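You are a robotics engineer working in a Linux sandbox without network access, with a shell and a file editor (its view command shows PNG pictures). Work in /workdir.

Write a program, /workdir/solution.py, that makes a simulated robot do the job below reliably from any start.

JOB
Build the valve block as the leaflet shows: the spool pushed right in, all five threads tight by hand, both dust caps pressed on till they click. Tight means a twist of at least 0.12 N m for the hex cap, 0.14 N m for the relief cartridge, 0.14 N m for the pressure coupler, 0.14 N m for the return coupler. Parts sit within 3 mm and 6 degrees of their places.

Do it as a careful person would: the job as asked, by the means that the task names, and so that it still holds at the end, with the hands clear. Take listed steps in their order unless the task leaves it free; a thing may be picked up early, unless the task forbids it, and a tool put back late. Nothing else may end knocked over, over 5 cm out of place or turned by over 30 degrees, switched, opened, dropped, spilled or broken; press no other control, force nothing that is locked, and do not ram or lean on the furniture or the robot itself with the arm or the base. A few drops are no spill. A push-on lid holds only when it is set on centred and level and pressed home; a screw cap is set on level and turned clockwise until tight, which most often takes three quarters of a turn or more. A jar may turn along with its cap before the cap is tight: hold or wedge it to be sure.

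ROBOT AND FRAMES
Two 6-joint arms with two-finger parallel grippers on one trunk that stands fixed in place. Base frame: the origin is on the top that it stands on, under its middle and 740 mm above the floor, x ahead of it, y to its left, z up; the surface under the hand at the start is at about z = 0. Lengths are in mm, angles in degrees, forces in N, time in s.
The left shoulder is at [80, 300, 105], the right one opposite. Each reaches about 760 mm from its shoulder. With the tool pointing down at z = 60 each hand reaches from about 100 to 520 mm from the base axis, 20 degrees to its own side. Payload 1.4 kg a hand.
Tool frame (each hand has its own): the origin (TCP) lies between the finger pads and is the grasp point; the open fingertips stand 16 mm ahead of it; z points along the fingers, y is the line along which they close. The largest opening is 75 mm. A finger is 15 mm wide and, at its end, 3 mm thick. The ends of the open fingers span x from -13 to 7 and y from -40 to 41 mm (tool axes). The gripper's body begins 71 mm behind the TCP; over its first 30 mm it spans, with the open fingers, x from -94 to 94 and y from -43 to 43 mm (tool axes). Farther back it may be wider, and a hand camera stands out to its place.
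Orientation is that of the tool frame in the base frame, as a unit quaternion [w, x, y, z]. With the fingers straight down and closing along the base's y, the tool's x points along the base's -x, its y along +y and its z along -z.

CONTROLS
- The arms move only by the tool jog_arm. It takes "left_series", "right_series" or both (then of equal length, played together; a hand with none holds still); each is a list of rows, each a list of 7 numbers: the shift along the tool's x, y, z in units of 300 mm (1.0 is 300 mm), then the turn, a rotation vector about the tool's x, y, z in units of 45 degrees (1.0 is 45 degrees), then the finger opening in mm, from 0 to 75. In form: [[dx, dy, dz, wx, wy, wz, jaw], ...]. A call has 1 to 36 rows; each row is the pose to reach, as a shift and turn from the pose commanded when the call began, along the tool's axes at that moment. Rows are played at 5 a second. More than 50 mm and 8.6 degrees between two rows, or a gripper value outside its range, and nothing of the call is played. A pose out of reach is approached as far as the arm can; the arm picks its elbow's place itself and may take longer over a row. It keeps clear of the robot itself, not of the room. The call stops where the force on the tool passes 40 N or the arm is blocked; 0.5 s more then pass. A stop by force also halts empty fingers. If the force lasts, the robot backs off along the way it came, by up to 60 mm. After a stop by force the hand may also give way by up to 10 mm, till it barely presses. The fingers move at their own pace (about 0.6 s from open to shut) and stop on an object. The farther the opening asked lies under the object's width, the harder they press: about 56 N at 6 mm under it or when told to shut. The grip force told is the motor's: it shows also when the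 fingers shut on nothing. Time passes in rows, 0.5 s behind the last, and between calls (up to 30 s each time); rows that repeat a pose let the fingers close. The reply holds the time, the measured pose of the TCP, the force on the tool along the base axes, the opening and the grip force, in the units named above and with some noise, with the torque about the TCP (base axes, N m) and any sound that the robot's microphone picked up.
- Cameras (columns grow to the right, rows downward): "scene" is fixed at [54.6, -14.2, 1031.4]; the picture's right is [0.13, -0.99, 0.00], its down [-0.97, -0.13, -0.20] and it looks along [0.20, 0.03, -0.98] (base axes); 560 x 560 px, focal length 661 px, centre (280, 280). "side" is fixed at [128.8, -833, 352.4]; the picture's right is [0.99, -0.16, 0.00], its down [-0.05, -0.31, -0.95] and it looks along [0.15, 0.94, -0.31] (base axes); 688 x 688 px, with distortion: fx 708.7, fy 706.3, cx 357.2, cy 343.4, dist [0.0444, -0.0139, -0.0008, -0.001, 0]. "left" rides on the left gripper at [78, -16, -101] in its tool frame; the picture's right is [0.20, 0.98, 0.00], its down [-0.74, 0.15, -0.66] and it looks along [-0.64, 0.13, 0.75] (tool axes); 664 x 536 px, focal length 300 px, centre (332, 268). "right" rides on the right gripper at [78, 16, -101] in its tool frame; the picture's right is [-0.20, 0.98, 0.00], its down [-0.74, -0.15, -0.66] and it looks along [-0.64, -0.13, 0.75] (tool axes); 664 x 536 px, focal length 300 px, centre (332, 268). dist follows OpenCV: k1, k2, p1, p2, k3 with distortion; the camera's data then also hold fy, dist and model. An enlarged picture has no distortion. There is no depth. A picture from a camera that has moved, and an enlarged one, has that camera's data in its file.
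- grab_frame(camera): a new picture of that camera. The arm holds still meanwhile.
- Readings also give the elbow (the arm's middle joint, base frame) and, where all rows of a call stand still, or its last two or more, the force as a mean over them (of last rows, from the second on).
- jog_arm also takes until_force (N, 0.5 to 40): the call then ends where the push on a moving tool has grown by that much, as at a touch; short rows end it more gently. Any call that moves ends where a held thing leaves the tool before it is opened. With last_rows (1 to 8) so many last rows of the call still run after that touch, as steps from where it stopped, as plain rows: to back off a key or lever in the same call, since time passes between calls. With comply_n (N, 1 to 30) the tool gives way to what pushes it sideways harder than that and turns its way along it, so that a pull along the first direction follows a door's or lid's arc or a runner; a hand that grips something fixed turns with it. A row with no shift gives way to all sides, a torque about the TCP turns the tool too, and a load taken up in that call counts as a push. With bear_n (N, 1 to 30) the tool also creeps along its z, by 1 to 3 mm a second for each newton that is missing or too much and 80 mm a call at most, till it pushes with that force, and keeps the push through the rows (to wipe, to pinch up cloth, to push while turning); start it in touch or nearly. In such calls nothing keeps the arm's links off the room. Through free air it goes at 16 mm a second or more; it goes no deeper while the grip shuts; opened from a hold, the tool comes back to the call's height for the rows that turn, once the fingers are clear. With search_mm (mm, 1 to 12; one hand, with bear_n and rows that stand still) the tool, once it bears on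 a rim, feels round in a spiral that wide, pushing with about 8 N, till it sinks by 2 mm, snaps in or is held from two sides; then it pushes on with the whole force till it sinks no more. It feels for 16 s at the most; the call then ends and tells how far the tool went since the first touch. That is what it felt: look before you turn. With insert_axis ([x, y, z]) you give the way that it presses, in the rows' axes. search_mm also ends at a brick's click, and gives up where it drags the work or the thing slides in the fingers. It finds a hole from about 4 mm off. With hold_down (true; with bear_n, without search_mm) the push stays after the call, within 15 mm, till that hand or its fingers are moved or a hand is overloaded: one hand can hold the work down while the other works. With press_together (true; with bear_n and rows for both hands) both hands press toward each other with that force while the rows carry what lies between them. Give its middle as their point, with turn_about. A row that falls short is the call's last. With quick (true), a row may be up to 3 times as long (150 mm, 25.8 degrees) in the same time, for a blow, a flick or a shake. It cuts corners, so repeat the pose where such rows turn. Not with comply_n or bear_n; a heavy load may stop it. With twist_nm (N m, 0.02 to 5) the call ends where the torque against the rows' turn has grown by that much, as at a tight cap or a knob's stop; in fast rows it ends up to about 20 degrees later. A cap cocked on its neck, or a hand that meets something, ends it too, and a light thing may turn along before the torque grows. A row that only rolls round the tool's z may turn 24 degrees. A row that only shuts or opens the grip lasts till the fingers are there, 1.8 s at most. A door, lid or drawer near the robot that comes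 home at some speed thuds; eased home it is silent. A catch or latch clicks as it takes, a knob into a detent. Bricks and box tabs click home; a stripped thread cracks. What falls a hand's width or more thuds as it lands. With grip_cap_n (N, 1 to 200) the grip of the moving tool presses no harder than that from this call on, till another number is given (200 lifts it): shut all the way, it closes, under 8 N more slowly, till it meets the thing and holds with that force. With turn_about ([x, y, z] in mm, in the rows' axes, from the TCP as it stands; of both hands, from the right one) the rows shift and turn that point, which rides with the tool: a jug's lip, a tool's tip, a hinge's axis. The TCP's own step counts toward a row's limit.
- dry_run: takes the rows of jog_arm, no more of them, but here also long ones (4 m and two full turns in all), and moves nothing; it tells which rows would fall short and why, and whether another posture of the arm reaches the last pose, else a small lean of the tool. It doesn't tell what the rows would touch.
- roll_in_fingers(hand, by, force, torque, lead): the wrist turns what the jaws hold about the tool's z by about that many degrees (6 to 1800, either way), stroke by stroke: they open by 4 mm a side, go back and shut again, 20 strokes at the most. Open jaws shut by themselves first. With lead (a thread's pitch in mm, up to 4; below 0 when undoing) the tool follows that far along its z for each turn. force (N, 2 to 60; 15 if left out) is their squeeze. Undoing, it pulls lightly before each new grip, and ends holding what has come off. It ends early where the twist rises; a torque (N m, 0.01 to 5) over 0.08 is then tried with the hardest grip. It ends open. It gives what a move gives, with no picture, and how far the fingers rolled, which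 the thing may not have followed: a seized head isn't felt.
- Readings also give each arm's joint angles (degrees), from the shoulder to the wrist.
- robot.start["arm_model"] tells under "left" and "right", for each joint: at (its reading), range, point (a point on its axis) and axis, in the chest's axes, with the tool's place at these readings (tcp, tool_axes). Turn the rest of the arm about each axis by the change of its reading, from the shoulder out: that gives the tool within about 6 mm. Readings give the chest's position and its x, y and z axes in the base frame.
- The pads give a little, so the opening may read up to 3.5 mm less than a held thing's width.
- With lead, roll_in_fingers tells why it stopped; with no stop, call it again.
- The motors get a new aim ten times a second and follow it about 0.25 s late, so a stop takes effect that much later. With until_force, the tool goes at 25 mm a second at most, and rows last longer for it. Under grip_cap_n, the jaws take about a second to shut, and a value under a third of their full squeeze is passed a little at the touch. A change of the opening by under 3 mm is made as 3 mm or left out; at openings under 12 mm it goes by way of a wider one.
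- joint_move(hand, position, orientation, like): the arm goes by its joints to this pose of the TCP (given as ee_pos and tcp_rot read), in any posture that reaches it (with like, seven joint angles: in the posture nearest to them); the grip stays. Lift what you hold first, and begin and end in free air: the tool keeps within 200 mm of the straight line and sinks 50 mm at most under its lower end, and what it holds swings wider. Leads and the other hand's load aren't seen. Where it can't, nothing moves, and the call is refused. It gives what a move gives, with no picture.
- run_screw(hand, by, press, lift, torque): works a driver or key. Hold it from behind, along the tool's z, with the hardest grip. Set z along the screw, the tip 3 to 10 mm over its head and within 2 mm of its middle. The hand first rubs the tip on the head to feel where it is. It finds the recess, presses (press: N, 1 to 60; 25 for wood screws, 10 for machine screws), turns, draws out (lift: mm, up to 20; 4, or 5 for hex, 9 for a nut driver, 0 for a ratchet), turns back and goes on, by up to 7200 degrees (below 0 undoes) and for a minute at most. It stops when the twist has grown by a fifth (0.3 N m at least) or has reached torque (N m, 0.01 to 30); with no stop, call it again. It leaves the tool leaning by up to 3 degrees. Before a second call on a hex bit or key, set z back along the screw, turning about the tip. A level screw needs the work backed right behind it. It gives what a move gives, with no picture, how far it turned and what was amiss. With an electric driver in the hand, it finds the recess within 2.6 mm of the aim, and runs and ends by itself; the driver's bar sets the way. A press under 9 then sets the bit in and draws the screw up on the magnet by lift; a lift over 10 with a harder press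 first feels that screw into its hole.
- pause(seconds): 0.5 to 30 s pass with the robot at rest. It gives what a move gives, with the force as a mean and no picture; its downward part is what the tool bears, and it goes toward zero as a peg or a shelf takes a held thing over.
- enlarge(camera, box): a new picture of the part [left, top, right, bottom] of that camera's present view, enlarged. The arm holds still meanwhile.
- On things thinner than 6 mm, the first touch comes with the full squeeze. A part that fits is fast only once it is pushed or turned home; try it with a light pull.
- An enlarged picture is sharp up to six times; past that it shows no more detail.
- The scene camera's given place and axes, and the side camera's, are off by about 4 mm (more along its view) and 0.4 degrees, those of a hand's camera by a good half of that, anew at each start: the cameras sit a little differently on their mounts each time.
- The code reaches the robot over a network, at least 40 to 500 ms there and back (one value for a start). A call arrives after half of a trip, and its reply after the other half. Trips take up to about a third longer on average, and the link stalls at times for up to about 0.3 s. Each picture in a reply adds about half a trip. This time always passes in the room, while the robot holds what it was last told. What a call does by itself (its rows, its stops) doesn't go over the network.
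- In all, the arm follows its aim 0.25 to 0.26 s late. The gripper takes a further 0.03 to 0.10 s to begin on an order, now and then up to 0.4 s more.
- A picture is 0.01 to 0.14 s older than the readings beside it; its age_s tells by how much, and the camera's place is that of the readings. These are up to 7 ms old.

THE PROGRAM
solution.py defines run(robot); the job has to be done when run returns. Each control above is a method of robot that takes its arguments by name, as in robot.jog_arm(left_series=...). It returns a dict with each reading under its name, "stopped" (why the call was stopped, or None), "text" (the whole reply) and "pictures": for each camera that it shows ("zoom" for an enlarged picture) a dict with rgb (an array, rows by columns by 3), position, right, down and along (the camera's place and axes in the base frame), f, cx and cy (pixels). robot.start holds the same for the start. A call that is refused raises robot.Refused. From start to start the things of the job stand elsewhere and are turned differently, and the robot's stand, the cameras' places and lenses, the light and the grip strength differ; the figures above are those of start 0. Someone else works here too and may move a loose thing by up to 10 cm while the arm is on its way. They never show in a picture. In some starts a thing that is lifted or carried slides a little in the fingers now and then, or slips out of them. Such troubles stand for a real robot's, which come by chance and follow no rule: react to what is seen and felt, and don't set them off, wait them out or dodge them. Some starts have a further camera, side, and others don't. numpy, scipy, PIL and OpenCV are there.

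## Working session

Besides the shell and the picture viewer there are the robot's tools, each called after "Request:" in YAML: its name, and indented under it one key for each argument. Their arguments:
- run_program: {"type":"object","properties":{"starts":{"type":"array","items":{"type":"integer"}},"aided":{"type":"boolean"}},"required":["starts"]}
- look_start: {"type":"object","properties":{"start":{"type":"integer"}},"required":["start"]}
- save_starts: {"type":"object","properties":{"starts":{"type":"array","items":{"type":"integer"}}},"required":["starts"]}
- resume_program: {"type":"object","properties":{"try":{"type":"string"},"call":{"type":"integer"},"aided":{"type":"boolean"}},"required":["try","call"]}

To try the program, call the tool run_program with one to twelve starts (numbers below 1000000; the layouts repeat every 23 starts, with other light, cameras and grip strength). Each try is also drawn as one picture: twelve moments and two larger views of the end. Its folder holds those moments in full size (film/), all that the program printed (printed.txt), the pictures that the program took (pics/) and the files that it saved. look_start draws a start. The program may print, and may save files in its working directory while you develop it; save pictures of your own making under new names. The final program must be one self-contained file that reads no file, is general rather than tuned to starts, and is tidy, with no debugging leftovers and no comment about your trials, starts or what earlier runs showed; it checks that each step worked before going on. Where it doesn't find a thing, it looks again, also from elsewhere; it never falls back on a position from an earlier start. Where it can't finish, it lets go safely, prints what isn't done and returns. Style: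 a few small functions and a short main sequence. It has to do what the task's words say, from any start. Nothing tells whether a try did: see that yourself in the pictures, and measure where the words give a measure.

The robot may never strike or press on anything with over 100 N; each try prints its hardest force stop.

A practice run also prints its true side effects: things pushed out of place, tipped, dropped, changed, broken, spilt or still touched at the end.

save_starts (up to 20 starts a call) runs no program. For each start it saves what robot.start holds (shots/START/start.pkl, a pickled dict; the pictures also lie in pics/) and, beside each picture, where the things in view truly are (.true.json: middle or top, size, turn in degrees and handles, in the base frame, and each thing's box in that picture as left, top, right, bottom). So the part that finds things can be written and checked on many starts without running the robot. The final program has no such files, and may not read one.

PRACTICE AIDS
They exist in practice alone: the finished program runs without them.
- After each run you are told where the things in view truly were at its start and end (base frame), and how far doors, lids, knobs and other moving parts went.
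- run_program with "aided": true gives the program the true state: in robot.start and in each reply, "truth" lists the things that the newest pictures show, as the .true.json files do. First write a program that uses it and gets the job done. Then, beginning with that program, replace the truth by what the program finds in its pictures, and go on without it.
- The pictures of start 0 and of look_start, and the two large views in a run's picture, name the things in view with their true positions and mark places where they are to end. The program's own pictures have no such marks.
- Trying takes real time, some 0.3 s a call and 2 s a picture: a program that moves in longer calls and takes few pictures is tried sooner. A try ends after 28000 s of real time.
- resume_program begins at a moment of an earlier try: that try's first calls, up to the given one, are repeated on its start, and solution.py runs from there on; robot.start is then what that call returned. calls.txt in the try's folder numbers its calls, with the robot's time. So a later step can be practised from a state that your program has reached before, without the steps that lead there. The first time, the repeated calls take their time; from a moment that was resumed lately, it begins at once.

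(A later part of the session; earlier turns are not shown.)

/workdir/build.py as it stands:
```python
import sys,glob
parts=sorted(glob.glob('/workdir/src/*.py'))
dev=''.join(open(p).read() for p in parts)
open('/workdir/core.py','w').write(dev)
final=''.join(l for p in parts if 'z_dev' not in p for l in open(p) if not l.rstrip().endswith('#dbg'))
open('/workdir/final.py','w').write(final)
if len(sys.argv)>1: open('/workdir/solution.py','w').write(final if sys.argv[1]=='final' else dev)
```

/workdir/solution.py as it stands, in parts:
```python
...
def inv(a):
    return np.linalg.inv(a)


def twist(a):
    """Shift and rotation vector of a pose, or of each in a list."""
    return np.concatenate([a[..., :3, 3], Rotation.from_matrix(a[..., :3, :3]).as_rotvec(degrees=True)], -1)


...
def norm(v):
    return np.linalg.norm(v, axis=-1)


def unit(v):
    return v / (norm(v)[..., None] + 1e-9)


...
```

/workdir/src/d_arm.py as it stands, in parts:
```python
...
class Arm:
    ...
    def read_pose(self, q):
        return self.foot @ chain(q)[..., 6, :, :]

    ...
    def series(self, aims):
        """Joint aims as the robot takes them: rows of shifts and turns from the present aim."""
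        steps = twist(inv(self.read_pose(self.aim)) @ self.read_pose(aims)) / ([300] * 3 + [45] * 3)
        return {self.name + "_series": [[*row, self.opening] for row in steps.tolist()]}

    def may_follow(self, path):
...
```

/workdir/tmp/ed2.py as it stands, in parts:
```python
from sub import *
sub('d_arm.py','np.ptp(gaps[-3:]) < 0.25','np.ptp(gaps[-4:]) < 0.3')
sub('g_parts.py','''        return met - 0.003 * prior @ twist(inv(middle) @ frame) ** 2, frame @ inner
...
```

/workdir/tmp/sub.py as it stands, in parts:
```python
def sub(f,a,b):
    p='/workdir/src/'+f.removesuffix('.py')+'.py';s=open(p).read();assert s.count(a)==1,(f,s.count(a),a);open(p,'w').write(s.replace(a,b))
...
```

```bash
cd /workdir; sed -n 150,400p src/j_job.py; cat src/z_dev.py; cat tmp/near_exp.txt
```

```text
    depth = np.clip(offset(mouth, arm.tool() @ arm.hold)[0], -5, 5)
    log("   gauge", depth, sight) #dbg
    return mouth @ pose(-depth * np.r_[sight[:2] * sight[2] / (sight[2] ** 2 + 0.1), 1])


def feed(arm, step, mouth):
    """Feeds the held part into a mouth; where it stalls, the hand pushes harder and feels round in circles."""
    out, level = mouth[:3, 2], align(arm.tool() @ arm.hold, mouth) @ inv(arm.hold)
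    depth = offset(mouth, arm.tool() @ arm.hold)[0]
    force, stride, sway, arm.clicked = 0, 2, 0, False
    while force <= (step.force if depth > 6 else 3) and not arm.clicked and depth < step.entry + (6 if step.kind != DROP else 0):
        share = np.linspace(0, 1, 17 if sway else 7)[1:, None]
        circles = sway * np.sin(np.pi * share) ** 0.5 * carry(spin(Z, 720 * share[:, 0]), X[None])[:, 0] @ mouth[:3, :3].T
        sink = depth + stride * np.minimum(share * (4 if sway else 1), 1)
        arm.follow(arm.solve(pose(circles - sink * out) @ level), push=-force * out)
        gain = offset(mouth, arm.tool() @ arm.hold)[0] - depth
        log("   feed F", force, "stride", round(stride, 1), "sway", sway, twist(inv(mouth) @ align(mouth, arm.tool() @ arm.hold))[:5], arm.reply[arm.name + "_force"]) #dbg
        depth += gain
        stride = max(min(1.5 * gain, 10, step.entry + 1 - depth), 1.5)
        if gain < 1 or depth > step.entry:
            force += 1 if depth < 6 else 2 if force < 8 else 4
            sway = 0 if depth > step.entry - 1 else min(sway + 2, 5) if depth < 6 else 1.5
        else:
            sway = 0
    arm.follow([arm.joints])


def set_in(bench, arm, step, mouth):
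    """Feeds the held part in, and lets go once it is seen to be in."""
    seeming = mouth
    for attempt in range(7):
        bench.register(arm, mouth[:3, 3])
        check_hold(bench, arm)
        depth, off, _ = offset(seeming, arm.tool() @ arm.hold)
        tolerance = 2.2 + 0.06 * step.entry + 0.1 * attempt * min(depth, 4)
        log("  set_in", round(depth, 1), round(off, 1)) #dbg
        if attempt and (arm.clicked or off < tolerance and depth > min(step.entry - 1.7, 4 + step.entry / attempt)):
            return release(arm)
        if depth < 6 or off > tolerance:
            seeming = gauge(arm, mouth) if attempt % 2 else seeming
            lower(arm, seeming @ pose(RANDOM.normal(0, 0.8 * (attempt > 1), 3) * (X + Y)), min(step.entry, 5))
        feed(arm, step, seeming)
    raise Setback(f"the {step.name} doesn't go in")


def bring(bench, step, mouth, part):
    """Takes a loose part and sets it in, or else lays it down where it is better to be had. Tells whether it clicked."""
    goal, hover = mouth @ pose(-step.entry * Z), pose((step.entry + 8) * mouth[:3, 2])
    for _ in range(6):
        (cost, arm, tool, put), direct = plan_move(bench, part, goal, pose(15 * Z) @ hover)
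        log("  move", arm.name, round(cost), direct, "pitch", np.degrees(np.arccos(np.clip(-tool[:3, 2] @ part.place[:3, 2], -1, 1))).round()) #dbg
        if approach(bench, arm, part, tool):
            break
    else:
        raise Setback(f"neither hand gets to the {part.shape.name}")
    take(bench, arm, part, tool)
    arm.rise()
    check_hold(bench, arm)
    if not direct:
        return lay_down(bench, arm, put)
    bench.travel(arm, arm.solve(pose(15 * Z) @ hover @ put))
    arm.glide(hover @ put, 6)
    set_in(bench, arm, step, mouth)
    return arm.clicked


def push_on(bench, step, mouth, part):
    """Takes hold of a part that stands in its mouth, and feeds it further. Tells whether it clicked."""
    options = [pick_costs(bench, arm, part, part.place) for arm in bench.arms]
    move = best_move(bench, options, [(tools, 0.4 * np.abs(PITCHES)) for tools, _ in options])
    if move.cost > BARRED or not approach(bench, move.arm, part, move.take):
        raise Setback(f"neither hand can take hold of the {step.name}")
    take(bench, move.arm, part, move.take)
    set_in(bench, move.arm, step, mouth)
    return move.arm.clicked


def screw(bench, step, mouth, part):
    """Turns a part down stroke by stroke. Tells whether it has taken the full twist."""
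    frame, depth = align(part.place, mouth), min(offset(mouth, part.place)[0], step.seat)
    arm, grasp, span = plan_strokes(bench, part, frame @ pose(-step.seat * Z))
    opening = 2 * step.shape.widest + 8

    def tools(angles, press=0.0):
        return frame @ pose(-(depth + press) * Z) @ spin(Z, -np.array(angles, float)) @ grasp

    def angle():
        return span / 2 - twist(inv(frame) @ arm.tool() @ inv(spin(Z, -span / 2) @ grasp))[5]

    def turn(to, pace=7.4, press=0.0, **options):
        angles = np.linspace(angle(), to, int(abs(to - angle()) / pace) + 2)[1:]
        return arm.follow(arm.solve(tools(angles, press)), **options)

    def stalls():
        before = angle()
        stop = turn(before + 15, 1, twist_nm=TWIST) #dbg
        log("   tighten", round(before, 1), round(angle(), 1), stop, arm.width, arm.reply[arm.name + "_ft_torque"]) #dbg
        return stop and angle() < before + 7 #dbg
        return turn(before + 15, 1, twist_nm=TWIST) and angle() < before + 7

    arm.grip(opening)
    bench.travel(arm, arm.solve(tools(0, -12)))
    bench.register(arm, mouth[:3, 3])
    arm.glide(tools(0), 6)
    arm.settle(tools(0), 1, weights=(1, 1, 0.5))
    tight = False
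    for _ in range(int((step.seat - depth) / PITCH * 360 / span) + 6):
        arm.grip(0, 20)
        width = arm.width #dbg
        if not step.shape.girth - 4 < arm.width < opening - 4:
            break
        stopped = turn(span, press=1.7, twist_nm=0.06)
        depth = min(depth + PITCH * angle() / 360, step.seat)
        log("   stroke", round(angle()), round(depth, 1), width, arm.width, stopped, (inv(tools(angle())) @ arm.tool())[:3, 3]) #dbg
        if stopped:
            if angle() > max(span - 50, 50):
                arm.let_go(opening)
                turn(angle() - 60 if step.shape.flats else 0)
            arm.grip(0, 200)
            tight = all([stalls() for _ in range(4)][2:])
        if tight:
            break
        arm.let_go(opening)
        turn(0)
    arm.let_go(opening)
    arm.rise()
    return tight


def lies_inside(bench, step, mouth):
    """Whether a dropped part shows down in its port: a spring by its brass, a poppet by the dark gap round it."""
    arm = bench.view(mouth[:3, 3], 150, 220)
    bench.register(arm, mouth[:3, 3])
    picture = arm.look(mouth[:3, 3], 45)
    rays = np.linspace(4, 10, 25)[:, None, None] * spin(Z, np.arange(0, 360, 10))[:, :3, 0] + (step.shape.length - step.seat) * Z
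    rgb = sample(blur(picture.rgb, 1), picture.project(carry(mouth, rays)))
    grey = rgb.mean(-1) + 1
    marks = tints(rgb, 128)[..., BRASS] > 0.6 if step.shape is SPRING else grey[3:-3] < 0.7 * np.minimum(grey[:-6], grey[6:])
    snap(picture, None, None, "down %.2f" % marks.any(0).mean()); log("  inside", marks.any(0).mean(), truth_at(bench, arm, step.shape)) #dbg
    return marks.any(0).mean() > 0.2


def stands_in(bench, step, mouth, way):
    """The part as it stands out of its mouth, seen along a way; or None."""
    shape, deepest = step.shape, step.entry if step.kind == DROP else step.seat
    arm = bench.view(shape.middle(mouth @ pose(-step.entry / 2 * Z)), 150, 220, bench.block[:3, :3] @ way)
    bench.register(arm, mouth[:3, 3])
    picture = look_at(bench, arm, shape, mouth @ pose(-step.entry * Z))
    fits = [fit_part(picture, shape, mouth @ pose(-depth * Z), (1, 1, 3, 3, 3, 10), mouth, wide=True)
            for depth in np.linspace(deepest, 0, 2 + int(deepest / 12))]
    place, met = max(fits, key=lambda fit: fit[1])
    depth, off, _ = offset(mouth, place)
    snap(picture, shape, place, "port %.2f" % met); log("  look_in", [round(float(f[1]), 2) for f in fits], np.array(offset(mouth, place)), truth_at(bench, arm, shape)) #dbg
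    if step.kind == CLICK:
        top = sample(picture.rgb, picture.project(carry(place, shape.length * Z[None, None])))
        met += 0.1 if tints(top, 128)[0, 0, int(shape.finish[-1])] > 0.4 else -1
    if met > (0.5 if step.kind == DROP else 0.42) and off < 4 and depth < deepest + 3:
        return Part(shape, place)


def look_in(bench, step, mouth):
    """The part as it stands or lies in its mouth, or None where two looks don't show it."""
    for way in ((-0.3, 0.2, -0.93), (-0.5, -0.3, -0.8)) if step.local is BORE else ((0, 0.6, -0.8), (0.55, 0.25, -0.8)):
        with contextlib.suppress(Setback):
            if part := stands_in(bench, step, mouth, way):
                return part
            if step.kind == DROP and lies_inside(bench, step, mouth):
                return Part(step.shape, mouth @ pose(-step.seat * Z))


def recover(bench, step):
    """Frees the hands after a setback. A part that is still held is laid on the bench, unless it is well in its mouth."""
    mouth = bench.block @ step.local
    for arm in bench.arms:
        with contextlib.suppress(Setback):
            depth, off, _ = offset(mouth, arm.tool() @ arm.hold) if arm.holds() else (np.inf, 0, 0)
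            if off > 4 or depth < step.entry / 2 + 1:
                if off < 20 and depth > -8:
                    arm.glide(pose((depth + 10) * mouth[:3, 2]) @ arm.tool(), 4)
                arm.rise()
                lay_down(bench, arm, open_place(bench, arm, arm.part, arm.hold))
        with contextlib.suppress(Setback):
            if arm.part:
                release(arm)
            elif arm.is_out():
                arm.let_go(max(arm.width, 35))
                arm.rise()


def build(bench, step):
    """Does one step, going by what it sees in the mouth after each go."""
    mouth, part, pushes = bench.block @ step.local, None, 0
    for _ in range(12):
        work = bring if part is None else screw if step.kind == SCREW else push_on
        part, felt = part or choose(bench, step.shape), False
        try:
            felt = work(bench, step, mouth, part)
            pushes += work is push_on
        except Setback as trouble:
            print(f"{step.name}: {trouble}")
            log("!! setback", trouble) #dbg
            recover(bench, step)
        part = look_in(bench, step, mouth) if norm(part.middle() - mouth[:3, 3]) < 80 else None
        if part:
            bench.parts = [other for other in bench.parts if other.fitted or not other.overlaps(part)] + [part]
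            short = step.seat - offset(mouth, part.place)[0]
            if {SCREW: felt and work is screw and short < 3, CLICK: (felt or pushes > 1) and short < 3}.get(step.kind, short < 1.5):
                part.fitted = True
                return
    raise Setback(f"the {step.name} could not be fitted")


def run(robot):
    bench, todo = Bench(robot), list(STEPS)
    dev_start(bench) #dbg
    try:
        find_station(bench)
        survey(bench, KIT, bench.block[:3, 3], NEAR)
        dev_inventory(bench) #dbg
        while todo:
            log("==", todo[0].name) #dbg
            build(bench, todo[0])
            todo.pop(0)
    except (Setback, robot.Refused) as trouble:
        print(f"Giving up: {trouble}. Not done: {', '.join(step.name for step in todo)}.")
        log("!! giving up", trouble) #dbg
    for arm in bench.arms:
        with contextlib.suppress(Setback):
            bench.park(arm)
    log("end") #dbg


# ---- development only
import time, pickle, copy, resource
np.set_printoptions(precision=1,suppress=True,linewidth=220)
T0=time.time();N=[0];DEV={}
def log(*a):
    if time.time()-T0>7500 and 'over' not in DEV: DEV['over']=1;raise RuntimeError('time cap')
    with open('log.txt','a') as f: print('%.0f/%.0f'%(time.time()-T0,time.process_time()),*a,file=f)
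def draw(p,shape=None,place=None,text='',points=None):
    im=(255*(p.rgb/255)**.75).astype(np.uint8)[:,:,::-1].copy()
    if shape is not None: points=carry(place,outline(p,shape,place)[0])
    if points is not None:
        for u in p.project(points).clip(-999,2000): cv2.circle(im,tuple((u*16).round().astype(int)),20,(255,0,255),-1,cv2.LINE_AA,4)
    cv2.putText(im,text,(5,im.shape[0]-10),0,.9,(0,255,255),2)
    return im
def snap(p,shape,place,text,points=None):
    N[0]+=1;cv2.imwrite('d%03d.jpg'%N[0],draw(p,shape,place,'%d %s'%(N[0],text),points));log('     #%d'%N[0],text)
    q=copy.copy(p);q.rgb=cv2.imencode('.jpg',p.rgb.astype(np.uint8),[1,97])[1];pickle.dump((q.__dict__,shape.name if shape else None,place,text,DEV['b'].block),open('d%03d.pkl'%N[0],'wb'))
def snap_block(p,seen,met):
    pts=carry(seen,block_edges((inv(seen)@p.camera)[:3,3])[0]);snap(p,None,seen,'block %.2f'%met,pts[~p.hides(pts)])
def snap_leaflet(pictures,bench):
    f=inv(bench.station[-1][0])@pose((0,-50,-150));t=np.linspace(0,1,40)[:,None]
    pts=carry(f,np.vstack([(t*X-X/2)*LEAFLET,(t*X-X/2+Z)*LEAFLET,(t*Z-X/2)*LEAFLET,(t*Z+X/2)*LEAFLET]))
    for p in pictures: snap(p,None,f,'leaflet',pts)
def shape_of(t):
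    n=t['name']
    if n=='dust cap': return RED_CAP if t['size'][2]<20 else BLUE_CAP
    return {'poppet':POPPET,'poppet spring':SPRING,'hex cap':HEX_CAP,'relief cartridge':CARTRIDGE,'pressure coupler':PRESSURE,'return coupler':RETURN,'control spool':SPOOL}.get(n)
def dev_start(bench):
    DEV['b']=bench;tr=[t for t in bench.robot.start.get('truth',[]) if t['name']=='valve block']
    if tr: DEV['block']=pose(np.array(tr[0]['centre'])*(X+Y),Z*tr[0]['yaw']);log('true block',twist(DEV['block']))
def truth_at(bench,arm,shape):
    if 'block' not in DEV: return ''
    r=bench.robot.grab_frame(camera=arm.name)
    return [(carry(inv(DEV['block']),np.array([t['centre']]))[0].round().astype(int).tolist(),t['tilt']) for t in r['truth'] if shape_of(t) is shape]
def dev_inventory(bench):
    tr=bench.robot.start.get('truth',[])
    for p in bench.parts:
        m=carry(inv(bench.block),p.middle()[None])[0];e=[m-carry(inv(DEV['block']),np.array([t['centre']]))[0] for t in tr if shape_of(t) is p.shape] if 'block' in DEV else []
        log('  part',p.shape.name,round(p.score,2),round(p.trust(),2),m,round(offset(np.eye(4),p.place)[2]),min(e,key=norm) if e else '')
    log('memory',resource.getrusage(resource.RUSAGE_SELF).ru_maxrss//1024)

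def run(robot):
    bench=Bench(robot);dev_start(bench);find_station(bench);log('block error',twist(inv(DEV['block'])@bench.block))
    T=bench.block@inv(DEV['block']);seen={}
    for r in [robot.start]+[robot.grab_frame(camera='scene')]:
        for t in r['truth']:
            if shape_of(t): seen[tuple(t['centre'])]=t
    for t in seen.values():
        s=shape_of(t);bench.parts.append(Part(s,T@pose(t['centre'])@spin(Z,t['yaw'])@spin(X,t['tilt'])@pose(-s.length/2*Z)))
    near=[p for p in bench.parts if p.shape is not SPOOL and (p.middle()[0]<100 or p.middle()[0]<155 and abs(abs(p.middle()[1])-300)<80)]
    for p in near[:3]:
        step=[s for s in STEPS if s.shape is p.shape][0];mouth=bench.block@step.local;log('==',step.name,p.middle())
        try:
            p.score=0;part=inspect(bench,bench.view(p.middle(),150,220),p.middle(),max(75,p.shape.length+25))
            if not part: log('!! not seen');continue
            part.tries=1;goal,hover=mouth@pose(-step.entry*Z),pose((step.entry+8)*mouth[:3,2])
            for _ in range(6):
                (cost,arm,tool,put),direct=plan_move(bench,part,goal,pose(15*Z)@hover);log('  move',arm.name,round(cost),direct,arm.solve(tool))
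                if approach(bench,arm,part,tool): break
            else: raise Setback('no approach')
            take(bench,arm,part,tool);arm.rise();check_hold(bench,arm);lay_down(bench,arm,open_place(bench,arm,part,arm.hold) if direct else put);log('== ok')
        except Setback as e:
            log('!! setback',e);recover(bench,step)
    for a in bench.arms: bench.park(a)
```

```bash
cd /workdir; for n in 128 136 135 127 131; do echo "=== $n"; tmp/L 025_start$n 230 | grep -v "27[0-9].0 degrees\|26[0-9].0 degrees" | grep '!!\|==' | awk '{k=$0; sub(/^[^ ]+ /,"",k); gsub(/[0-9.]+/,"N",k); if (c[k]++<2) print}' | head -20; done; grep -h "!! refused" runs/02[0-4]*/log.txt | cut -c1-200 | head
```

```text
=== 128
198/26 !! view failed right [49.8 -12.1 89.8 62.6 0.1 68.2]
207/27 !! view failed right [52.5 -8.6 80.5 71.2 2. 38.1]
215/28 !! dry left [45. -15. 68. 82. -0. -0.] 33 row 28 (row 28: joint 6 at its end (1 is at the shoulder); short by 9.0 mm and 241.0 degrees; another posture of the arm reaches the last pose)
215/28 !! view failed right [21.3 -28. 118.5 44.5 -33.6 53.5]
224/29 !! view failed right [38.9 3.3 65. 80.6 -13.3 36.9]
=== 136
138/16 !! view failed left [-34.8 -48.6 127.9 48.8 20.3 -69.8]
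147/17 !! dry right [-45. -15. 68. 82. 0. 0.] 34 row 27 (row 27: joint 6 at its end (1 is at the shoulder); short by 22.0 mm and 233.0 degrees; another posture of the arm reaches the last pose)
148/17 !! view failed left [-74.4 -13.2 89.5 70.5 -22.7 -78.]
152/18 !! dry right [-45. -15. 68. 82. 0. 0.] 34 row 28 (row 28: joint 6 at its end (1 is at the shoulder); short by 19.0 mm and 254.0 degrees; another posture of the arm reaches the last pose)
156/18 !! view failed left [-64.3 -26.2 100.4 65.2 -10.2 -41.7]
=== 135
131/17 !! dry right [-45. -15. 68. 82. 0. 0.] 31 row 28 (row 28: joint 4, 6 at its end (1 is at the shoulder); short by 15.0 mm and 256.0 degrees; another posture of the arm reaches the last pose)
132/17 !! dry right [-45. -15. 68. 82. 0. 0.] 31 row 28 (row 28: joint 4, 6 at its end (1 is at the shoulder); short by 15.0 mm and 256.0 degrees; another posture of the arm reaches the last pose)
135/17 !! dry right [-45. -15. 68. 82. 0. 0.] 32 row 29 (row 29: joint 4 at its end (1 is at the shoulder); short by 22.0 mm and 248.0 degrees; another posture of the arm reaches the last pose)
142/18 !! dry right [-45. -15. 68. 82. 0. 0.] 34 row 31 (row 31: joint 4 at its end (1 is at the shoulder); short by 25.0 mm and 293.0 degrees; another posture of the arm reaches the last pose)
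143/18 !! view failed left [-38.5 -28.7 105.6 69.8 -20.9 -56.3]
152/19 !! view failed left [4.9 -36.2 99.6 81.9 18.6 -9.7]
160/20 !! view failed left [-38.6 -20.3 96.9 75.8 -21.3 -67.1]
169/20 !! view failed left [10.1 -42.7 106.7 79.3 22.6 -5.4]
=== 127
103/23 !! dry left [45. -15. 68. 82. -0. -0.] 33 row 28 (row 28: joint 4 at its end (1 is at the shoulder); short by 15.0 mm and 309.0 degrees; another posture of the arm reaches the last pose)
104/24 !! dry left [45. -15. 68. 82. -0. -0.] 33 row 28 (row 28: joint 4 at its end (1 is at the shoulder); short by 15.0 mm and 309.0 degrees; another posture of the arm reaches the last pose)
119/25 !! dry left [45. -15. 68. 82. -0. -0.] 34 row 28 (row 28: joint 4, 6 at its end (1 is at the shoulder); short by 12.0 mm and 256.0 degrees; another posture of the arm reaches the last pose)
205/32 !! dry left [45. -15. 68. 82. -0. -0.] 34 row 27 (row 27: joint 4, 6 at its end (1 is at the shoulder); short by 10.0 mm and 243.0 degrees; another posture of the arm reaches the last pose)
261/38 !! view failed right [41.8 -43.8 124.9 44.8 -7.9 88.1]
273/38 !! view failed right [22.3 -22.6 114.9 45.6 -31.2 57.1]
286/39 == relief cartridge at RV [81.8 -133.3 13.]
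303/43 !! not seen
303/43 == pressure coupler at P [80.8 -48.3 12.]
313/46 !! not seen
=== 131
80/11 !! dry left [45. -15. 68. 82. -0. -0.] 30 row 28 (row 28: joint 4 at its end (1 is at the shoulder); short by 17.0 mm and 301.0 degrees; another posture of the arm reaches the last pose)
80/11 !! dry left [45. -15. 68. 82. -0. -0.] 30 row 29 (row 29: joint 4 at its end (1 is at the shoulder); short by 19.0 mm and 301.0 degrees; another posture of the arm reaches the last pose)
106/14 !! dry left [45. -15. 68. 82. -0. -0.] 30 row 29 (row 29: joint 4, 6 at its end (1 is at the shoulder); short by 17.0 mm and 239.0 degrees; another posture of the arm reaches the last pose)
202/25 == spring at CV1 [79.2 476.4 8.]
247/31 == ok
247/31 == relief cartridge at RV [69.4 74.4 13.]
274/36 !! setback the relief cartridge isn't where it was
278/36 == red dust cap at P [17. 436.7 9.]
330/41 == ok
```

```bash
cd /workdir; ls runs/025_start128 | head -30; head -c 1500 runs/025_start128/calls.txt; grep -n "PARKED" src_bak_0630/*.py | head; grep -h "!! " runs/023*/log.txt | awk '{k=$0; sub(/^[^ ]+ /,"",k); gsub(/[-0-9.]+/,"N",k); k=substr(k,1,60); c[k]++} END{for(k in c) print c[k],k}' | sort -rn | head -30
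```

```text
calls.txt
d001.jpg
d001.pkl
film
film.png
log.txt
pics
printed.txt
solution.py
1 0.8 s joint_move
2 1.6 s joint_move
3 1.8 s dry_run
4 4.7 s jog_arm
5 5.5 s joint_move
6 5.6 s dry_run
7 8.4 s jog_arm
8 9.2 s joint_move
9 9.2 s grab_frame
10 15.0 s enlarge
11 15.6 s dry_run
12 19.0 s jog_arm
13 19.8 s joint_move
14 19.8 s enlarge
15 20.7 s dry_run
16 22.9 s jog_arm
17 23.6 s joint_move
18 23.7 s enlarge
19 24.4 s dry_run
20 26.2 s jog_arm
21 27.0 s joint_move
22 27.1 s enlarge
23 27.9 s dry_run
24 29.7 s jog_arm
25 30.5 s joint_move
26 30.6 s enlarge
27 31.3 s dry_run
28 35.1 s jog_arm
29 35.9 s joint_move
30 36.0 s enlarge
31 36.6 s dry_run
32 38.4 s jog_arm
33 39.1 s joint_move
34 39.2 s enlarge
35 40.0 s dry_run
36 41.8 s jog_arm
37 42.5 s joint_move
38 42.6 s enlarge
39 43.8 s dry_run
40 46.0 s jog_arm
41 46.8 s joint_move
42 46.8 s enlarge
43 47.8 s dry_run
44 48.1 s dry_run
45 48.3 s dry_run
46 48.4 s dry_run
47 48.6 s dry_run
48 50.8 s jog_arm
49 50.8 s dry_run
50 51.1 s dry_run
51 51.3 s dry_run
52 51.4 s dry_run
53 51.6 s dry_run
54 51.9 s dry_run
55 52.1 s dry_run
56 52.3 s dry_run
57 52.5 s dry_run
58 52.6 s dry_run
59 54.9 s jog_arm
60 55.0 s dry_run
61 55.2 s dry_run
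62 55.4 s dry_run
63 55.6 s dry_run
64 55.7 s dry_run
65 56.0 s dry_run
66 56.2 s dry_run
67 56.4 s dry_run
68 56.5 s dry_run
69 56.7 s dry_run
70 58.9 s jog_arm
71 59.0 s dry_run
72 59.2 s dry_run
73 59.4 s dry_run
74 59.6 s dry_run
75 59.7 s dry_run
76 60.0 s dry_run
77 60.2 s dry_run
78 60.4 s dry_run
79 60.5 s dry_run
80 60.7 s dry_run
81 62.9 s jog_arm
82 62.9 s dry_run
83 src_bak_0630/h_bench.py:4:PARKED = np.array([0.0, -25, 78, 82, 0, 0])
src_bak_0630/h_bench.py:45:        parked, balls = other.frames(PARKED), arm.ball_middles(frames)
src_bak_0630/h_bench.py:51:                arm.hand_gap(arm.foot @ chain(q), opening, self.guarded + trunk_solids(other.foot @ chain(PARKED))) + 7]
src_bak_0630/h_bench.py:78:        if goal is not PARKED:
src_bak_0630/h_bench.py:93:        if np.abs(arm.q - PARKED).max() > 5:
src_bak_0630/h_bench.py:94:            self.travel(arm, PARKED)
src_bak_0630/j_job.py:315:            elif np.abs(arm.q - PARKED).max() > 5:
12 !! setback neither hand can take the red dust cap to its pla
8 !! setback the left arm was stopped: it fell short
7 !! setback the right arm was stopped: it fell short
6 !! lag [ N  N  N  N  N N] [ N  N  N  N  N N] [N N N N N N]
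4 !! lag [N N N N N N] [N N N N N N] [N N N N N N]
4 !! lag [N  N  N  N  N  N] [N  N  N  N  N  N] [N N N N N N]
4 !! lag [ N  N  N  N  N N] [ N  N  N  N  N  N] [N N N N N N]
3 !! short right [N N N N N N] [N N N N N N] None
3 !! short right [N N N N N N] [N N N N  N N] None
3 !! short left [N  N  N  N  N  N] [N  N  N  N  N  N] None
3 !! setback the right arm was stopped: stopped in row N (righ
3 !! lag [N   N N  N   N N] [N   N N  N   N N] [N N N N N N]
2 !! view failed right [ N  N  N  N N  N]
2 !! short right [N N N N  N N] [N N N N  N N] None
2 !! short right [ N  N N  N   N  N] [ N  N N  N   N  N] None
2 !! setback the relief cartridge isn't where it was
2 !! lag [N N N N  N N] [N N N N  N N] [N N N N N N]
2 !! lag [N  N N  N  N  N] [N  N N  N  N  N] [N N N N N N]
2 !! lag [N  N  N  N  N N] [N  N  N  N  N N] [N N N N N N]
2 !! lag [N  N  N  N   N N] [N  N  N  N   N N] [N N N N N N]
2 !! lag [ N  N N  N   N  N] [ N  N N  N   N  N] [N N N N N N]
2 !! lag [ N  N  N  N N N] [ N  N  N  N N N] [N N N N N N]
2 !! lag [ N  N  N  N  N N] [ N  N   N  N  N N] [N N N N N N]
1 !! view failed right [N  N N  N N  N]
1 !! view failed right [N  N N  N  N  N]
1 !! view failed right [ N N  N  N N  N]
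1 !! view failed right [ N N  N   N  N  N]
1 !! view failed right [ N  N N  N  N  N]
1 !! view failed right [ N  N  N  N  N  N]
1 !! view failed right [ N  N  N   N N N]
```

```bash
cd /workdir; tmp/L 025_start127 200 | grep -v '!! dry' | tail -40; tmp/L 025_start131 200 | grep -v '!! dry' | tail -42
```

```text
2/1 true block [275. 30. 0. 0. 0. -90.]
23/5 #1 block 0.50
23/5 block scene 0.39 0.5 [268.6 28.6 -0.9 0. -0.2 -90.3]
52/16 #2 block 0.67
52/16 block left 0.47 0.67 [276.1 3.5 11.1 -1.7 -3.8 -90.]
57/17 calibrate left 0.74 [-12.7 1.1 13.7 2.1 -1.8 -0.2]
63/17 calibrate left 0.8 [4. -3.8 5. -0.3 -0.8 0.2]
70/18 calibrate left 0.8 [-0.9 -4.2 -5.1 -0.5 -0.3 -0.1]
79/21 calibrate left 0.64 [2.1 -1.9 1.1 -0.3 -0.2 -0.2]
85/21 calibrate left 0.81 [-0.3 1.4 0.2 0.4 -0.2 0.1]
90/22 calibrate left 0.74 [-0.3 -0.1 -0.3 0.3 0.1 0.1]
95/22 calibrate left 0.82 [0.2 -0.2 0.2 -0.2 0.1 -0.]
101/23 calibrate left 0.74 [-1.4 -0.3 0.7 0.3 0.3 0.2]
261/38 !! view failed right [41.8 -43.8 124.9 44.8 -7.9 88.1]
273/38 !! view failed right [22.3 -22.6 114.9 45.6 -31.2 57.1]
284/39 leaflet [13.9 201.5 2.9] 0.32128042
284/39 #3 leaflet
284/39 #4 leaflet
284/39 drift [-2.1 -11.6 0.] [array([0.1, 0.5, 1. , 2.4, -0.8, 0.4, 0. , 0.1, 0. , 0.3, 0.6, -0. , 15.7, -27. , -1. , -0.2, -1.3, 0. , 2.3, 3.4, -2.9, 0.2, 0.1, -0.]), array([0. , 0. , 0. , 0. , 0. , 
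284/39 block error [11.3 1.8 0. 0. -0. 0.]
286/39 == relief cartridge at RV [81.8 -133.3 13.]
303/43 rivals [('spri', 29, 0.26, 0.41), ('spri', 89, 0.25, 0.46), ('spri', 28, 0.24, 0.38)]
303/43 #5 spring 0.41
303/43 !! not seen
303/43 == pressure coupler at P [80.8 -48.3 12.]
313/46 rivals [('popp', 1, 0.14, 0.29), ('popp', 91, 0.12, 0.18), ('popp', 89, 0.12, 0.2)]
313/46 #6 poppet 0.29
313/46 !! not seen
201/25 #3 leaflet
201/25 drift [-2.3 -6.2 0.] [array([-0.1, 0.6, -0.4, -0.3, -0.2, 1.8, -0. , 0.1, 0.1, 0.3, 0.2, -0. , 0.2, -13.7, 0. , 0.1, -1.1, -0. , -0.5, -1.1, 1. , 0.4, 0. , 0.]), array([0. , 0. , 0. , 0. , 0. ,
201/25 block error [7.2 -0.1 0. 0. -0. -0.3]
202/25 == spring at CV1 [79.2 476.4 8.]
212/28 rivals [('spri', 0, 0.46, 1.32), ('spri', 26, 0.32, 1.0), ('spri', 28, 0.26, 0.66)]
212/28 #4 spring 1.32
213/29 direct left 23.035059474225672
213/29 move left 23 True [78.5 -4.6 133. 51.8 -1.2 24.5]
213/29 play 13.496800189080297 13.6 [4.5 4.5 4.5 4.5]
221/29 #5 pre 0.82
222/29 pre 0.82 [0.6 0.3 -0.4]
224/29 settle [1.3 0.9]
225/29 grip 12.6 13.496800189080297
230/29 #6 hand 0.76
230/29 in hand 0.76 [-1.4 0.3 -0.] 2.7 12.6
238/31 #7 hand 0.79
238/31 in hand 0.79 [-0.6 -0.2 1.] 1.8 12.6
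247/31 == ok
247/31 == relief cartridge at RV [69.4 74.4 13.]
258/34 rivals [('reli', 89, 0.75, 1.28), ('popp', 2, 0.24, 0.54), ('popp', 90, 0.22, 0.52)]
258/34 #8 relief cartridge 1.28
259/35 direct right 54.661440354031505
259/35 move right 55 True [78.2 7.2 122.8 24.5 -22.9 -11.1]
259/35 play 18.999925092121437 18.0 [3.5 3.8 4. 4.2]
274/36 #9 pre 0.07
274/36 pre 0.07 [-0.2 -0.4 0.5]
274/36 !! setback the relief cartridge isn't where it was
278/36 == red dust cap at P [17. 436.7 9.]
293/38 rivals [('red ', 0, 0.91, 1.52), ('red ', 179, 0.5, 0.9), ('red ', 90, 0.27, 0.25)]
293/38 #10 red dust cap 1.52
294/39 direct left 7.203445863692032
294/39 move left 7 True [113.4 -13.4 138.7 54.1 -0.1 -20.6]
294/39 play 23.772224944107133 23.8 [8.8 8.8 8.8 8.8]
303/39 #11 pre 0.83
303/39 pre 0.83 [-0.1 1.3 0.2]
306/39 settle [1.3 1. 0.2]
307/39 grip 23.2 23.772224944107133
311/40 #12 hand 0.80
311/40 in hand 0.8 [-0.5 -0. 0.7] 0.5 23.2
322/41 #13 hand 0.81
322/41 in hand 0.81 [0. 0. -0.] 0.0 23.2
330/41 == ok
```

```bash
cd /workdir/tmp; cat > e1.py <<'EOF'
from sub import *
sub('d_arm.py','''        steps = twist(inv(self.read_pose(self.aim)) @ self.read_pose(aims)) / ([300] * 3 + [45] * 3)
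        return {self.name + "_series": [[*row, self.opening] for row in steps.tolist()]}
''','''        shifts, turns = np.hsplit(twist(inv(self.read_pose(self.aim)) @ self.read_pose(aims)), 2)
        past_half = np.cumsum(norm(np.diff(turns, axis=0, prepend=0)) > 180) % 2
        rows = np.c_[shifts / 300, (turns - 360 * unit(turns) * past_half[:, None]) / 45]
        return {self.name + "_series": [[*row, self.opening] for row in rows.tolist()]}
''')
EOF
cat sub.py; python3 e1.py; cd ..; python3 build.py dev; cat tmp/near_exp.txt >> solution.py
```

```text
def sub(f,a,b):
    p='/workdir/src/'+f.removesuffix('.py')+'.py';s=open(p).read();assert s.count(a)==1,(f,s.count(a),a);open(p,'w').write(s.replace(a,b))
def between(f,a,b,new):
    p='/workdir/src/'+f.removesuffix('.py')+'.py';s=open(p).read();i=s.index(a);j=s.index(b,i) if b else len(s);open(p,'w').write(s[:i]+new+s[j:])
```

Request:
run_program:
  starts: [128,136,135,127,131,151]
  aided: true

```text
start 128: the program ran to its end; ended at 165 s after 129 calls; force stops 0; side effects: none; picture: runs/026_start128/film.png
truly, at the start (base frame, mm): poppet middle [339.0, 133.0, 9.0], turned 144.0 degrees; poppet spring middle [355.0, 411.0, 8.0], turned 99.0 degrees; poppet middle [172.0, 15.0, 9.0], turned -168.0 degrees; poppet spring middle [423.0, 109.0, 8.0], turned 107.0 degrees; control spool middle [225.0, -218.0, 23.0], turned 180.0 degrees; hex cap middle [395.0, 217.0, 10.0], turned 30.0 degrees; hex cap middle [406.0, 160.0, 10.0], turned -148.0 degrees; relief cartridge middle [276.0, -217.0, 13.0], turned 160.0 degrees; pressure coupler middle [404.0, -149.0, 12.0], turned -1.0 degrees; return coupler middle [413.0, -67.0, 14.0], turned -8.0 degrees; dust cap middle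 [141.0, 283.0, 9.0], turned -2.0 degrees; dust cap middle [461.0, 221.0, 11.0], turned -122.0 degrees; valve block middle [275.0, 30.0, 34.0], turned -90.0 degrees; leaflet middle [582.0, -40.0, 133.0], turned -96.0 degrees; seal box middle [703.0, 445.0, 30.0], turned -100.0 degrees; carton middle [695.0, -480.0, 55.0], turned -89.0 degrees
truly, at the end (base frame, mm): poppet middle [339.0, 133.0, 9.0], turned 144.0 degrees; poppet spring middle [355.0, 411.0, 8.0], turned 99.0 degrees; poppet middle [172.0, 15.0, 9.0], turned -168.0 degrees; poppet spring middle [423.0, 109.0, 8.0], turned 107.0 degrees; control spool middle [225.0, -218.0, 23.0], turned 180.0 degrees; hex cap middle [395.0, 217.0, 10.0], turned 30.0 degrees; hex cap middle [406.0, 160.0, 10.0], turned -148.0 degrees; relief cartridge middle [276.0, -217.0, 13.0], turned 160.0 degrees; pressure coupler middle [404.0, -149.0, 12.0], turned -1.0 degrees; return coupler middle [413.0, -67.0, 14.0], turned -8.0 degrees; dust cap middle [431.0, -354.0, 9.0], turned -102.0 degrees; dust cap middle [461.0, 221.0, 11.0], turned -122.0 degrees

start 136: the program ran to its end; ended at 308 s after 230 calls; force stops 0; side effects: none; picture: runs/026_start136/film.png
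truly, at the start (base frame, mm): poppet middle [318.0, 135.0, 9.0], turned 96.0 degrees; poppet spring middle [279.0, 255.0, 8.0], turned -109.0 degrees; poppet middle [235.0, 98.0, 9.0], turned -171.0 degrees; poppet spring middle [300.0, -106.0, 10.0], turned 149.0 degrees; control spool middle [175.0, -268.0, 23.0], turned 180.0 degrees; hex cap middle [390.0, 225.0, 10.0], turned -2.0 degrees; hex cap middle [336.0, 60.0, 10.0], turned 58.0 degrees; relief cartridge middle [177.0, 90.0, 13.0], turned 132.0 degrees; pressure coupler middle [347.0, -9.0, 12.0], turned 98.0 degrees; return coupler middle [57.0, -136.0, 14.0], turned 44.0 degrees; dust cap middle [41.0, 178.0, 9.0], turned -59.0 degrees; dust cap middle [132.0, 351.0, 11.0], turned 157.0 degrees; leaflet middle [530.0, -76.0, 133.0], turned -96.0 degrees; seal box middle [653.0, 395.0, 30.0], turned -100.0 degrees; valve block middle [225.0, -20.0, 34.0], turned -90.0 degrees; carton middle [645.0, -530.0, 55.0], turned -89.0 degrees
truly, at the end (base frame, mm): poppet middle [318.0, 135.0, 9.0], turned 96.0 degrees; poppet spring middle [279.0, 255.0, 8.0], turned -109.0 degrees; poppet middle [235.0, 98.0, 9.0], turned -171.0 degrees; poppet spring middle [300.0, -106.0, 10.0], turned 149.0 degrees; control spool middle [175.0, -268.0, 23.0], turned 180.0 degrees; hex cap middle [390.0, 225.0, 10.0], turned -2.0 degrees; hex cap middle [336.0, 60.0, 10.0], turned 58.0 degrees; relief cartridge middle [177.0, 90.0, 13.0], turned 132.0 degrees; pressure coupler middle [347.0, -9.0, 12.0], turned 98.0 degrees; return coupler middle [369.0, -407.0, 14.0], turned -110.0 degrees; dust cap middle [87.0, -84.0, 9.0], turned -66.0 degrees; dust cap middle [403.0, 345.0, 12.0], turned 100.0 degrees

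start 135: the program ran to its end; ended at 224 s after 147 calls; force stops 0; side effects: none; picture: runs/026_start135/film.png
truly, at the start (base frame, mm): poppet middle [166.0, 503.0, 9.0], turned 133.0 degrees; poppet spring middle [192.0, 157.0, 7.0], turned -100.0 degrees; poppet middle [237.0, 248.0, 7.0], turned 2.0 degrees; poppet spring middle [390.0, 118.0, 8.0], turned -150.0 degrees; control spool middle [225.0, -118.0, 23.0], turned 180.0 degrees; hex cap middle [404.0, 279.0, 10.0], turned -102.0 degrees; hex cap middle [421.0, 200.0, 10.0], turned 156.0 degrees; relief cartridge middle [394.0, 25.0, 13.0], turned 64.0 degrees; pressure coupler middle [268.0, -89.0, 12.0], turned -95.0 degrees; return coupler middle [65.0, -105.0, 14.0], turned 51.0 degrees; dust cap middle [142.0, 292.0, 9.0], turned -18.0 degrees; dust cap middle [258.0, 405.0, 12.0], turned 75.0 degrees; valve block middle [275.0, 130.0, 34.0], turned -90.0 degrees; leaflet middle [583.0, 158.0, 133.0], turned -86.0 degrees; carton middle [695.0, -380.0, 55.0], turned -89.0 degrees; seal box middle [703.0, 545.0, 30.0], turned -100.0 degrees
truly, at the end (base frame, mm): poppet middle [166.0, 503.0, 9.0], turned 133.0 degrees; poppet spring middle [192.0, 157.0, 7.0], turned -100.0 degrees; poppet middle [237.0, 248.0, 7.0], turned 2.0 degrees; poppet spring middle [390.0, 118.0, 8.0], turned -150.0 degrees; control spool middle [225.0, -118.0, 23.0], turned 180.0 degrees; hex cap middle [404.0, 279.0, 10.0], turned -102.0 degrees; hex cap middle [421.0, 200.0, 10.0], turned 156.0 degrees; relief cartridge middle [394.0, 25.0, 13.0], turned 64.0 degrees; return coupler middle [436.0, -253.0, 14.0], turned -88.0 degrees; dust cap middle [430.0, 519.0, 9.0], turned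 77.0 degrees; dust cap middle [258.0, 405.0, 12.0], turned 75.0 degrees

start 127: the program ran to its end; ended at 275 s after 148 calls; force stops 0; side effects: none; picture: runs/026_start127/film.png
truly, at the start (base frame, mm): poppet middle [335.0, 387.0, 9.0], turned 172.0 degrees; poppet spring middle [314.0, 430.0, 8.0], turned -158.0 degrees; poppet middle [172.0, 253.0, 9.0], turned -41.0 degrees; poppet spring middle [337.0, 308.0, 8.0], turned 114.0 degrees; control spool middle [225.0, -218.0, 23.0], turned 180.0 degrees; hex cap middle [411.0, 166.0, 10.0], turned 103.0 degrees; hex cap middle [428.0, 112.0, 10.0], turned -52.0 degrees; relief cartridge middle [80.0, -122.0, 13.0], turned 22.0 degrees; pressure coupler middle [79.0, -37.0, 12.0], turned -7.0 degrees; return coupler middle [136.0, -4.0, 14.0], turned 171.0 degrees; dust cap middle [147.0, 420.0, 9.0], turned 98.0 degrees; dust cap middle [385.0, 320.0, 11.0], turned -125.0 degrees; valve block middle [275.0, 30.0, 34.0], turned -90.0 degrees; leaflet middle [573.0, 19.0, 133.0], turned -89.0 degrees; seal box middle [703.0, 445.0, 30.0], turned -100.0 degrees; carton middle [695.0, -480.0, 55.0], turned -89.0 degrees
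truly, at the end (base frame, mm): poppet middle [335.0, 387.0, 9.0], turned 172.0 degrees; poppet spring middle [314.0, 430.0, 8.0], turned -158.0 degrees; poppet middle [172.0, 253.0, 9.0], turned -41.0 degrees; poppet spring middle [337.0, 308.0, 8.0], turned 114.0 degrees; control spool middle [225.0, -218.0, 23.0], turned 180.0 degrees; hex cap middle [411.0, 166.0, 10.0], turned 103.0 degrees; hex cap middle [428.0, 112.0, 10.0], turned -52.0 degrees; relief cartridge middle [404.0, -329.0, 13.0], turned -81.0 degrees; pressure coupler middle [224.0, -357.0, 12.0], turned -159.0 degrees; return coupler middle [136.0, -4.0, 14.0], turned 171.0 degrees; dust cap middle [147.0, 420.0, 9.0], turned 98.0 degrees; dust cap middle [385.0, 320.0, 11.0], turned -125.0 degrees

start 131: the program ran to its end; ended at 237 s after 180 calls; force stops 0; side effects: none; picture: runs/026_start131/film.png
truly, at the start (base frame, mm): poppet middle [360.0, 236.0, 9.0], turned 105.0 degrees; poppet spring middle [328.0, 370.0, 8.0], turned -51.0 degrees; poppet middle [206.0, 29.0, 9.0], turned 54.0 degrees; poppet spring middle [78.0, 483.0, 8.0], turned 166.0 degrees; control spool middle [175.0, -68.0, 23.0], turned 180.0 degrees; hex cap middle [344.0, 328.0, 10.0], turned -44.0 degrees; hex cap middle [317.0, 479.0, 10.0], turned 98.0 degrees; relief cartridge middle [70.0, 81.0, 13.0], turned 9.0 degrees; pressure coupler middle [421.0, -18.0, 12.0], turned -154.0 degrees; return coupler middle [369.0, 129.0, 14.0], turned -11.0 degrees; dust cap middle [16.0, 443.0, 9.0], turned 172.0 degrees; dust cap middle [230.0, 612.0, 11.0], turned -88.0 degrees; leaflet middle [525.0, 239.0, 133.0], turned -94.0 degrees; valve block middle [225.0, 180.0, 34.0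], turned -90.0 degrees; carton middle [645.0, -330.0, 55.0], turned -89.0 degrees; seal box middle [653.0, 595.0, 30.0], turned -100.0 degrees
truly, at the end (base frame, mm): poppet middle [360.0, 236.0, 9.0], turned 105.0 degrees; poppet spring middle [328.0, 370.0, 8.0], turned -51.0 degrees; poppet middle [206.0, 29.0, 9.0], turned 54.0 degrees; poppet spring middle [95.0, 556.0, 8.0], turned 132.0 degrees; control spool middle [175.0, -68.0, 23.0], turned 180.0 degrees; hex cap middle [344.0, 328.0, 10.0], turned -44.0 degrees; hex cap middle [317.0, 479.0, 10.0], turned 98.0 degrees; relief cartridge middle [417.0, -217.0, 13.0], turned -72.0 degrees; pressure coupler middle [421.0, -18.0, 12.0], turned -154.0 degrees; return coupler middle [369.0, 129.0, 14.0], turned -11.0 degrees; dust cap middle [386.0, 570.0, 9.0], turned 179.0 degrees; dust cap middle [230.0, 612.0, 11.0], turned -88.0 degrees; valve block middle [225.0, 180.0, 34.0], turned -90.0 degrees

start 151: the program ran to its end; ended at 180 s after 119 calls; force stops 0; side effects: none; picture: runs/026_start151/film.png
truly, at the start (base frame, mm): poppet middle [339.0, 133.0, 9.0], turned 144.0 degrees; poppet spring middle [355.0, 411.0, 8.0], turned 99.0 degrees; poppet middle [172.0, 15.0, 9.0], turned -168.0 degrees; poppet spring middle [423.0, 109.0, 8.0], turned 107.0 degrees; control spool middle [225.0, -218.0, 23.0], turned 180.0 degrees; hex cap middle [395.0, 217.0, 10.0], turned 30.0 degrees; hex cap middle [406.0, 160.0, 10.0], turned -148.0 degrees; relief cartridge middle [276.0, -217.0, 13.0], turned 160.0 degrees; pressure coupler middle [404.0, -149.0, 12.0], turned -1.0 degrees; return coupler middle [413.0, -67.0, 14.0], turned -8.0 degrees; dust cap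 middle [141.0, 283.0, 9.0], turned -2.0 degrees; dust cap middle [461.0, 221.0, 11.0], turned -122.0 degrees; valve block middle [275.0, 30.0, 34.0], turned -90.0 degrees; leaflet middle [582.0, -40.0, 133.0], turned -96.0 degrees; carton middle [695.0, -480.0, 55.0], turned -89.0 degrees; seal box middle [695.0, 580.0, 30.0], turned -94.0 degrees
truly, at the end (base frame, mm): poppet middle [339.0, 133.0, 9.0], turned 144.0 degrees; poppet spring middle [355.0, 411.0, 8.0], turned 99.0 degrees; poppet middle [172.0, 15.0, 9.0], turned -168.0 degrees; poppet spring middle [423.0, 109.0, 8.0], turned 107.0 degrees; control spool middle [225.0, -218.0, 23.0], turned 180.0 degrees; hex cap middle [395.0, 217.0, 10.0], turned 30.0 degrees; hex cap middle [406.0, 160.0, 10.0], turned -148.0 degrees; relief cartridge middle [276.0, -217.0, 13.0], turned 160.0 degrees; pressure coupler middle [404.0, -149.0, 12.0], turned -1.0 degrees; return coupler middle [413.0, -67.0, 14.0], turned -8.0 degrees; dust cap middle [126.0, 128.0, 9.0], turned -44.0 degrees; dust cap middle [461.0, 221.0, 11.0], turned -122.0 degrees
```

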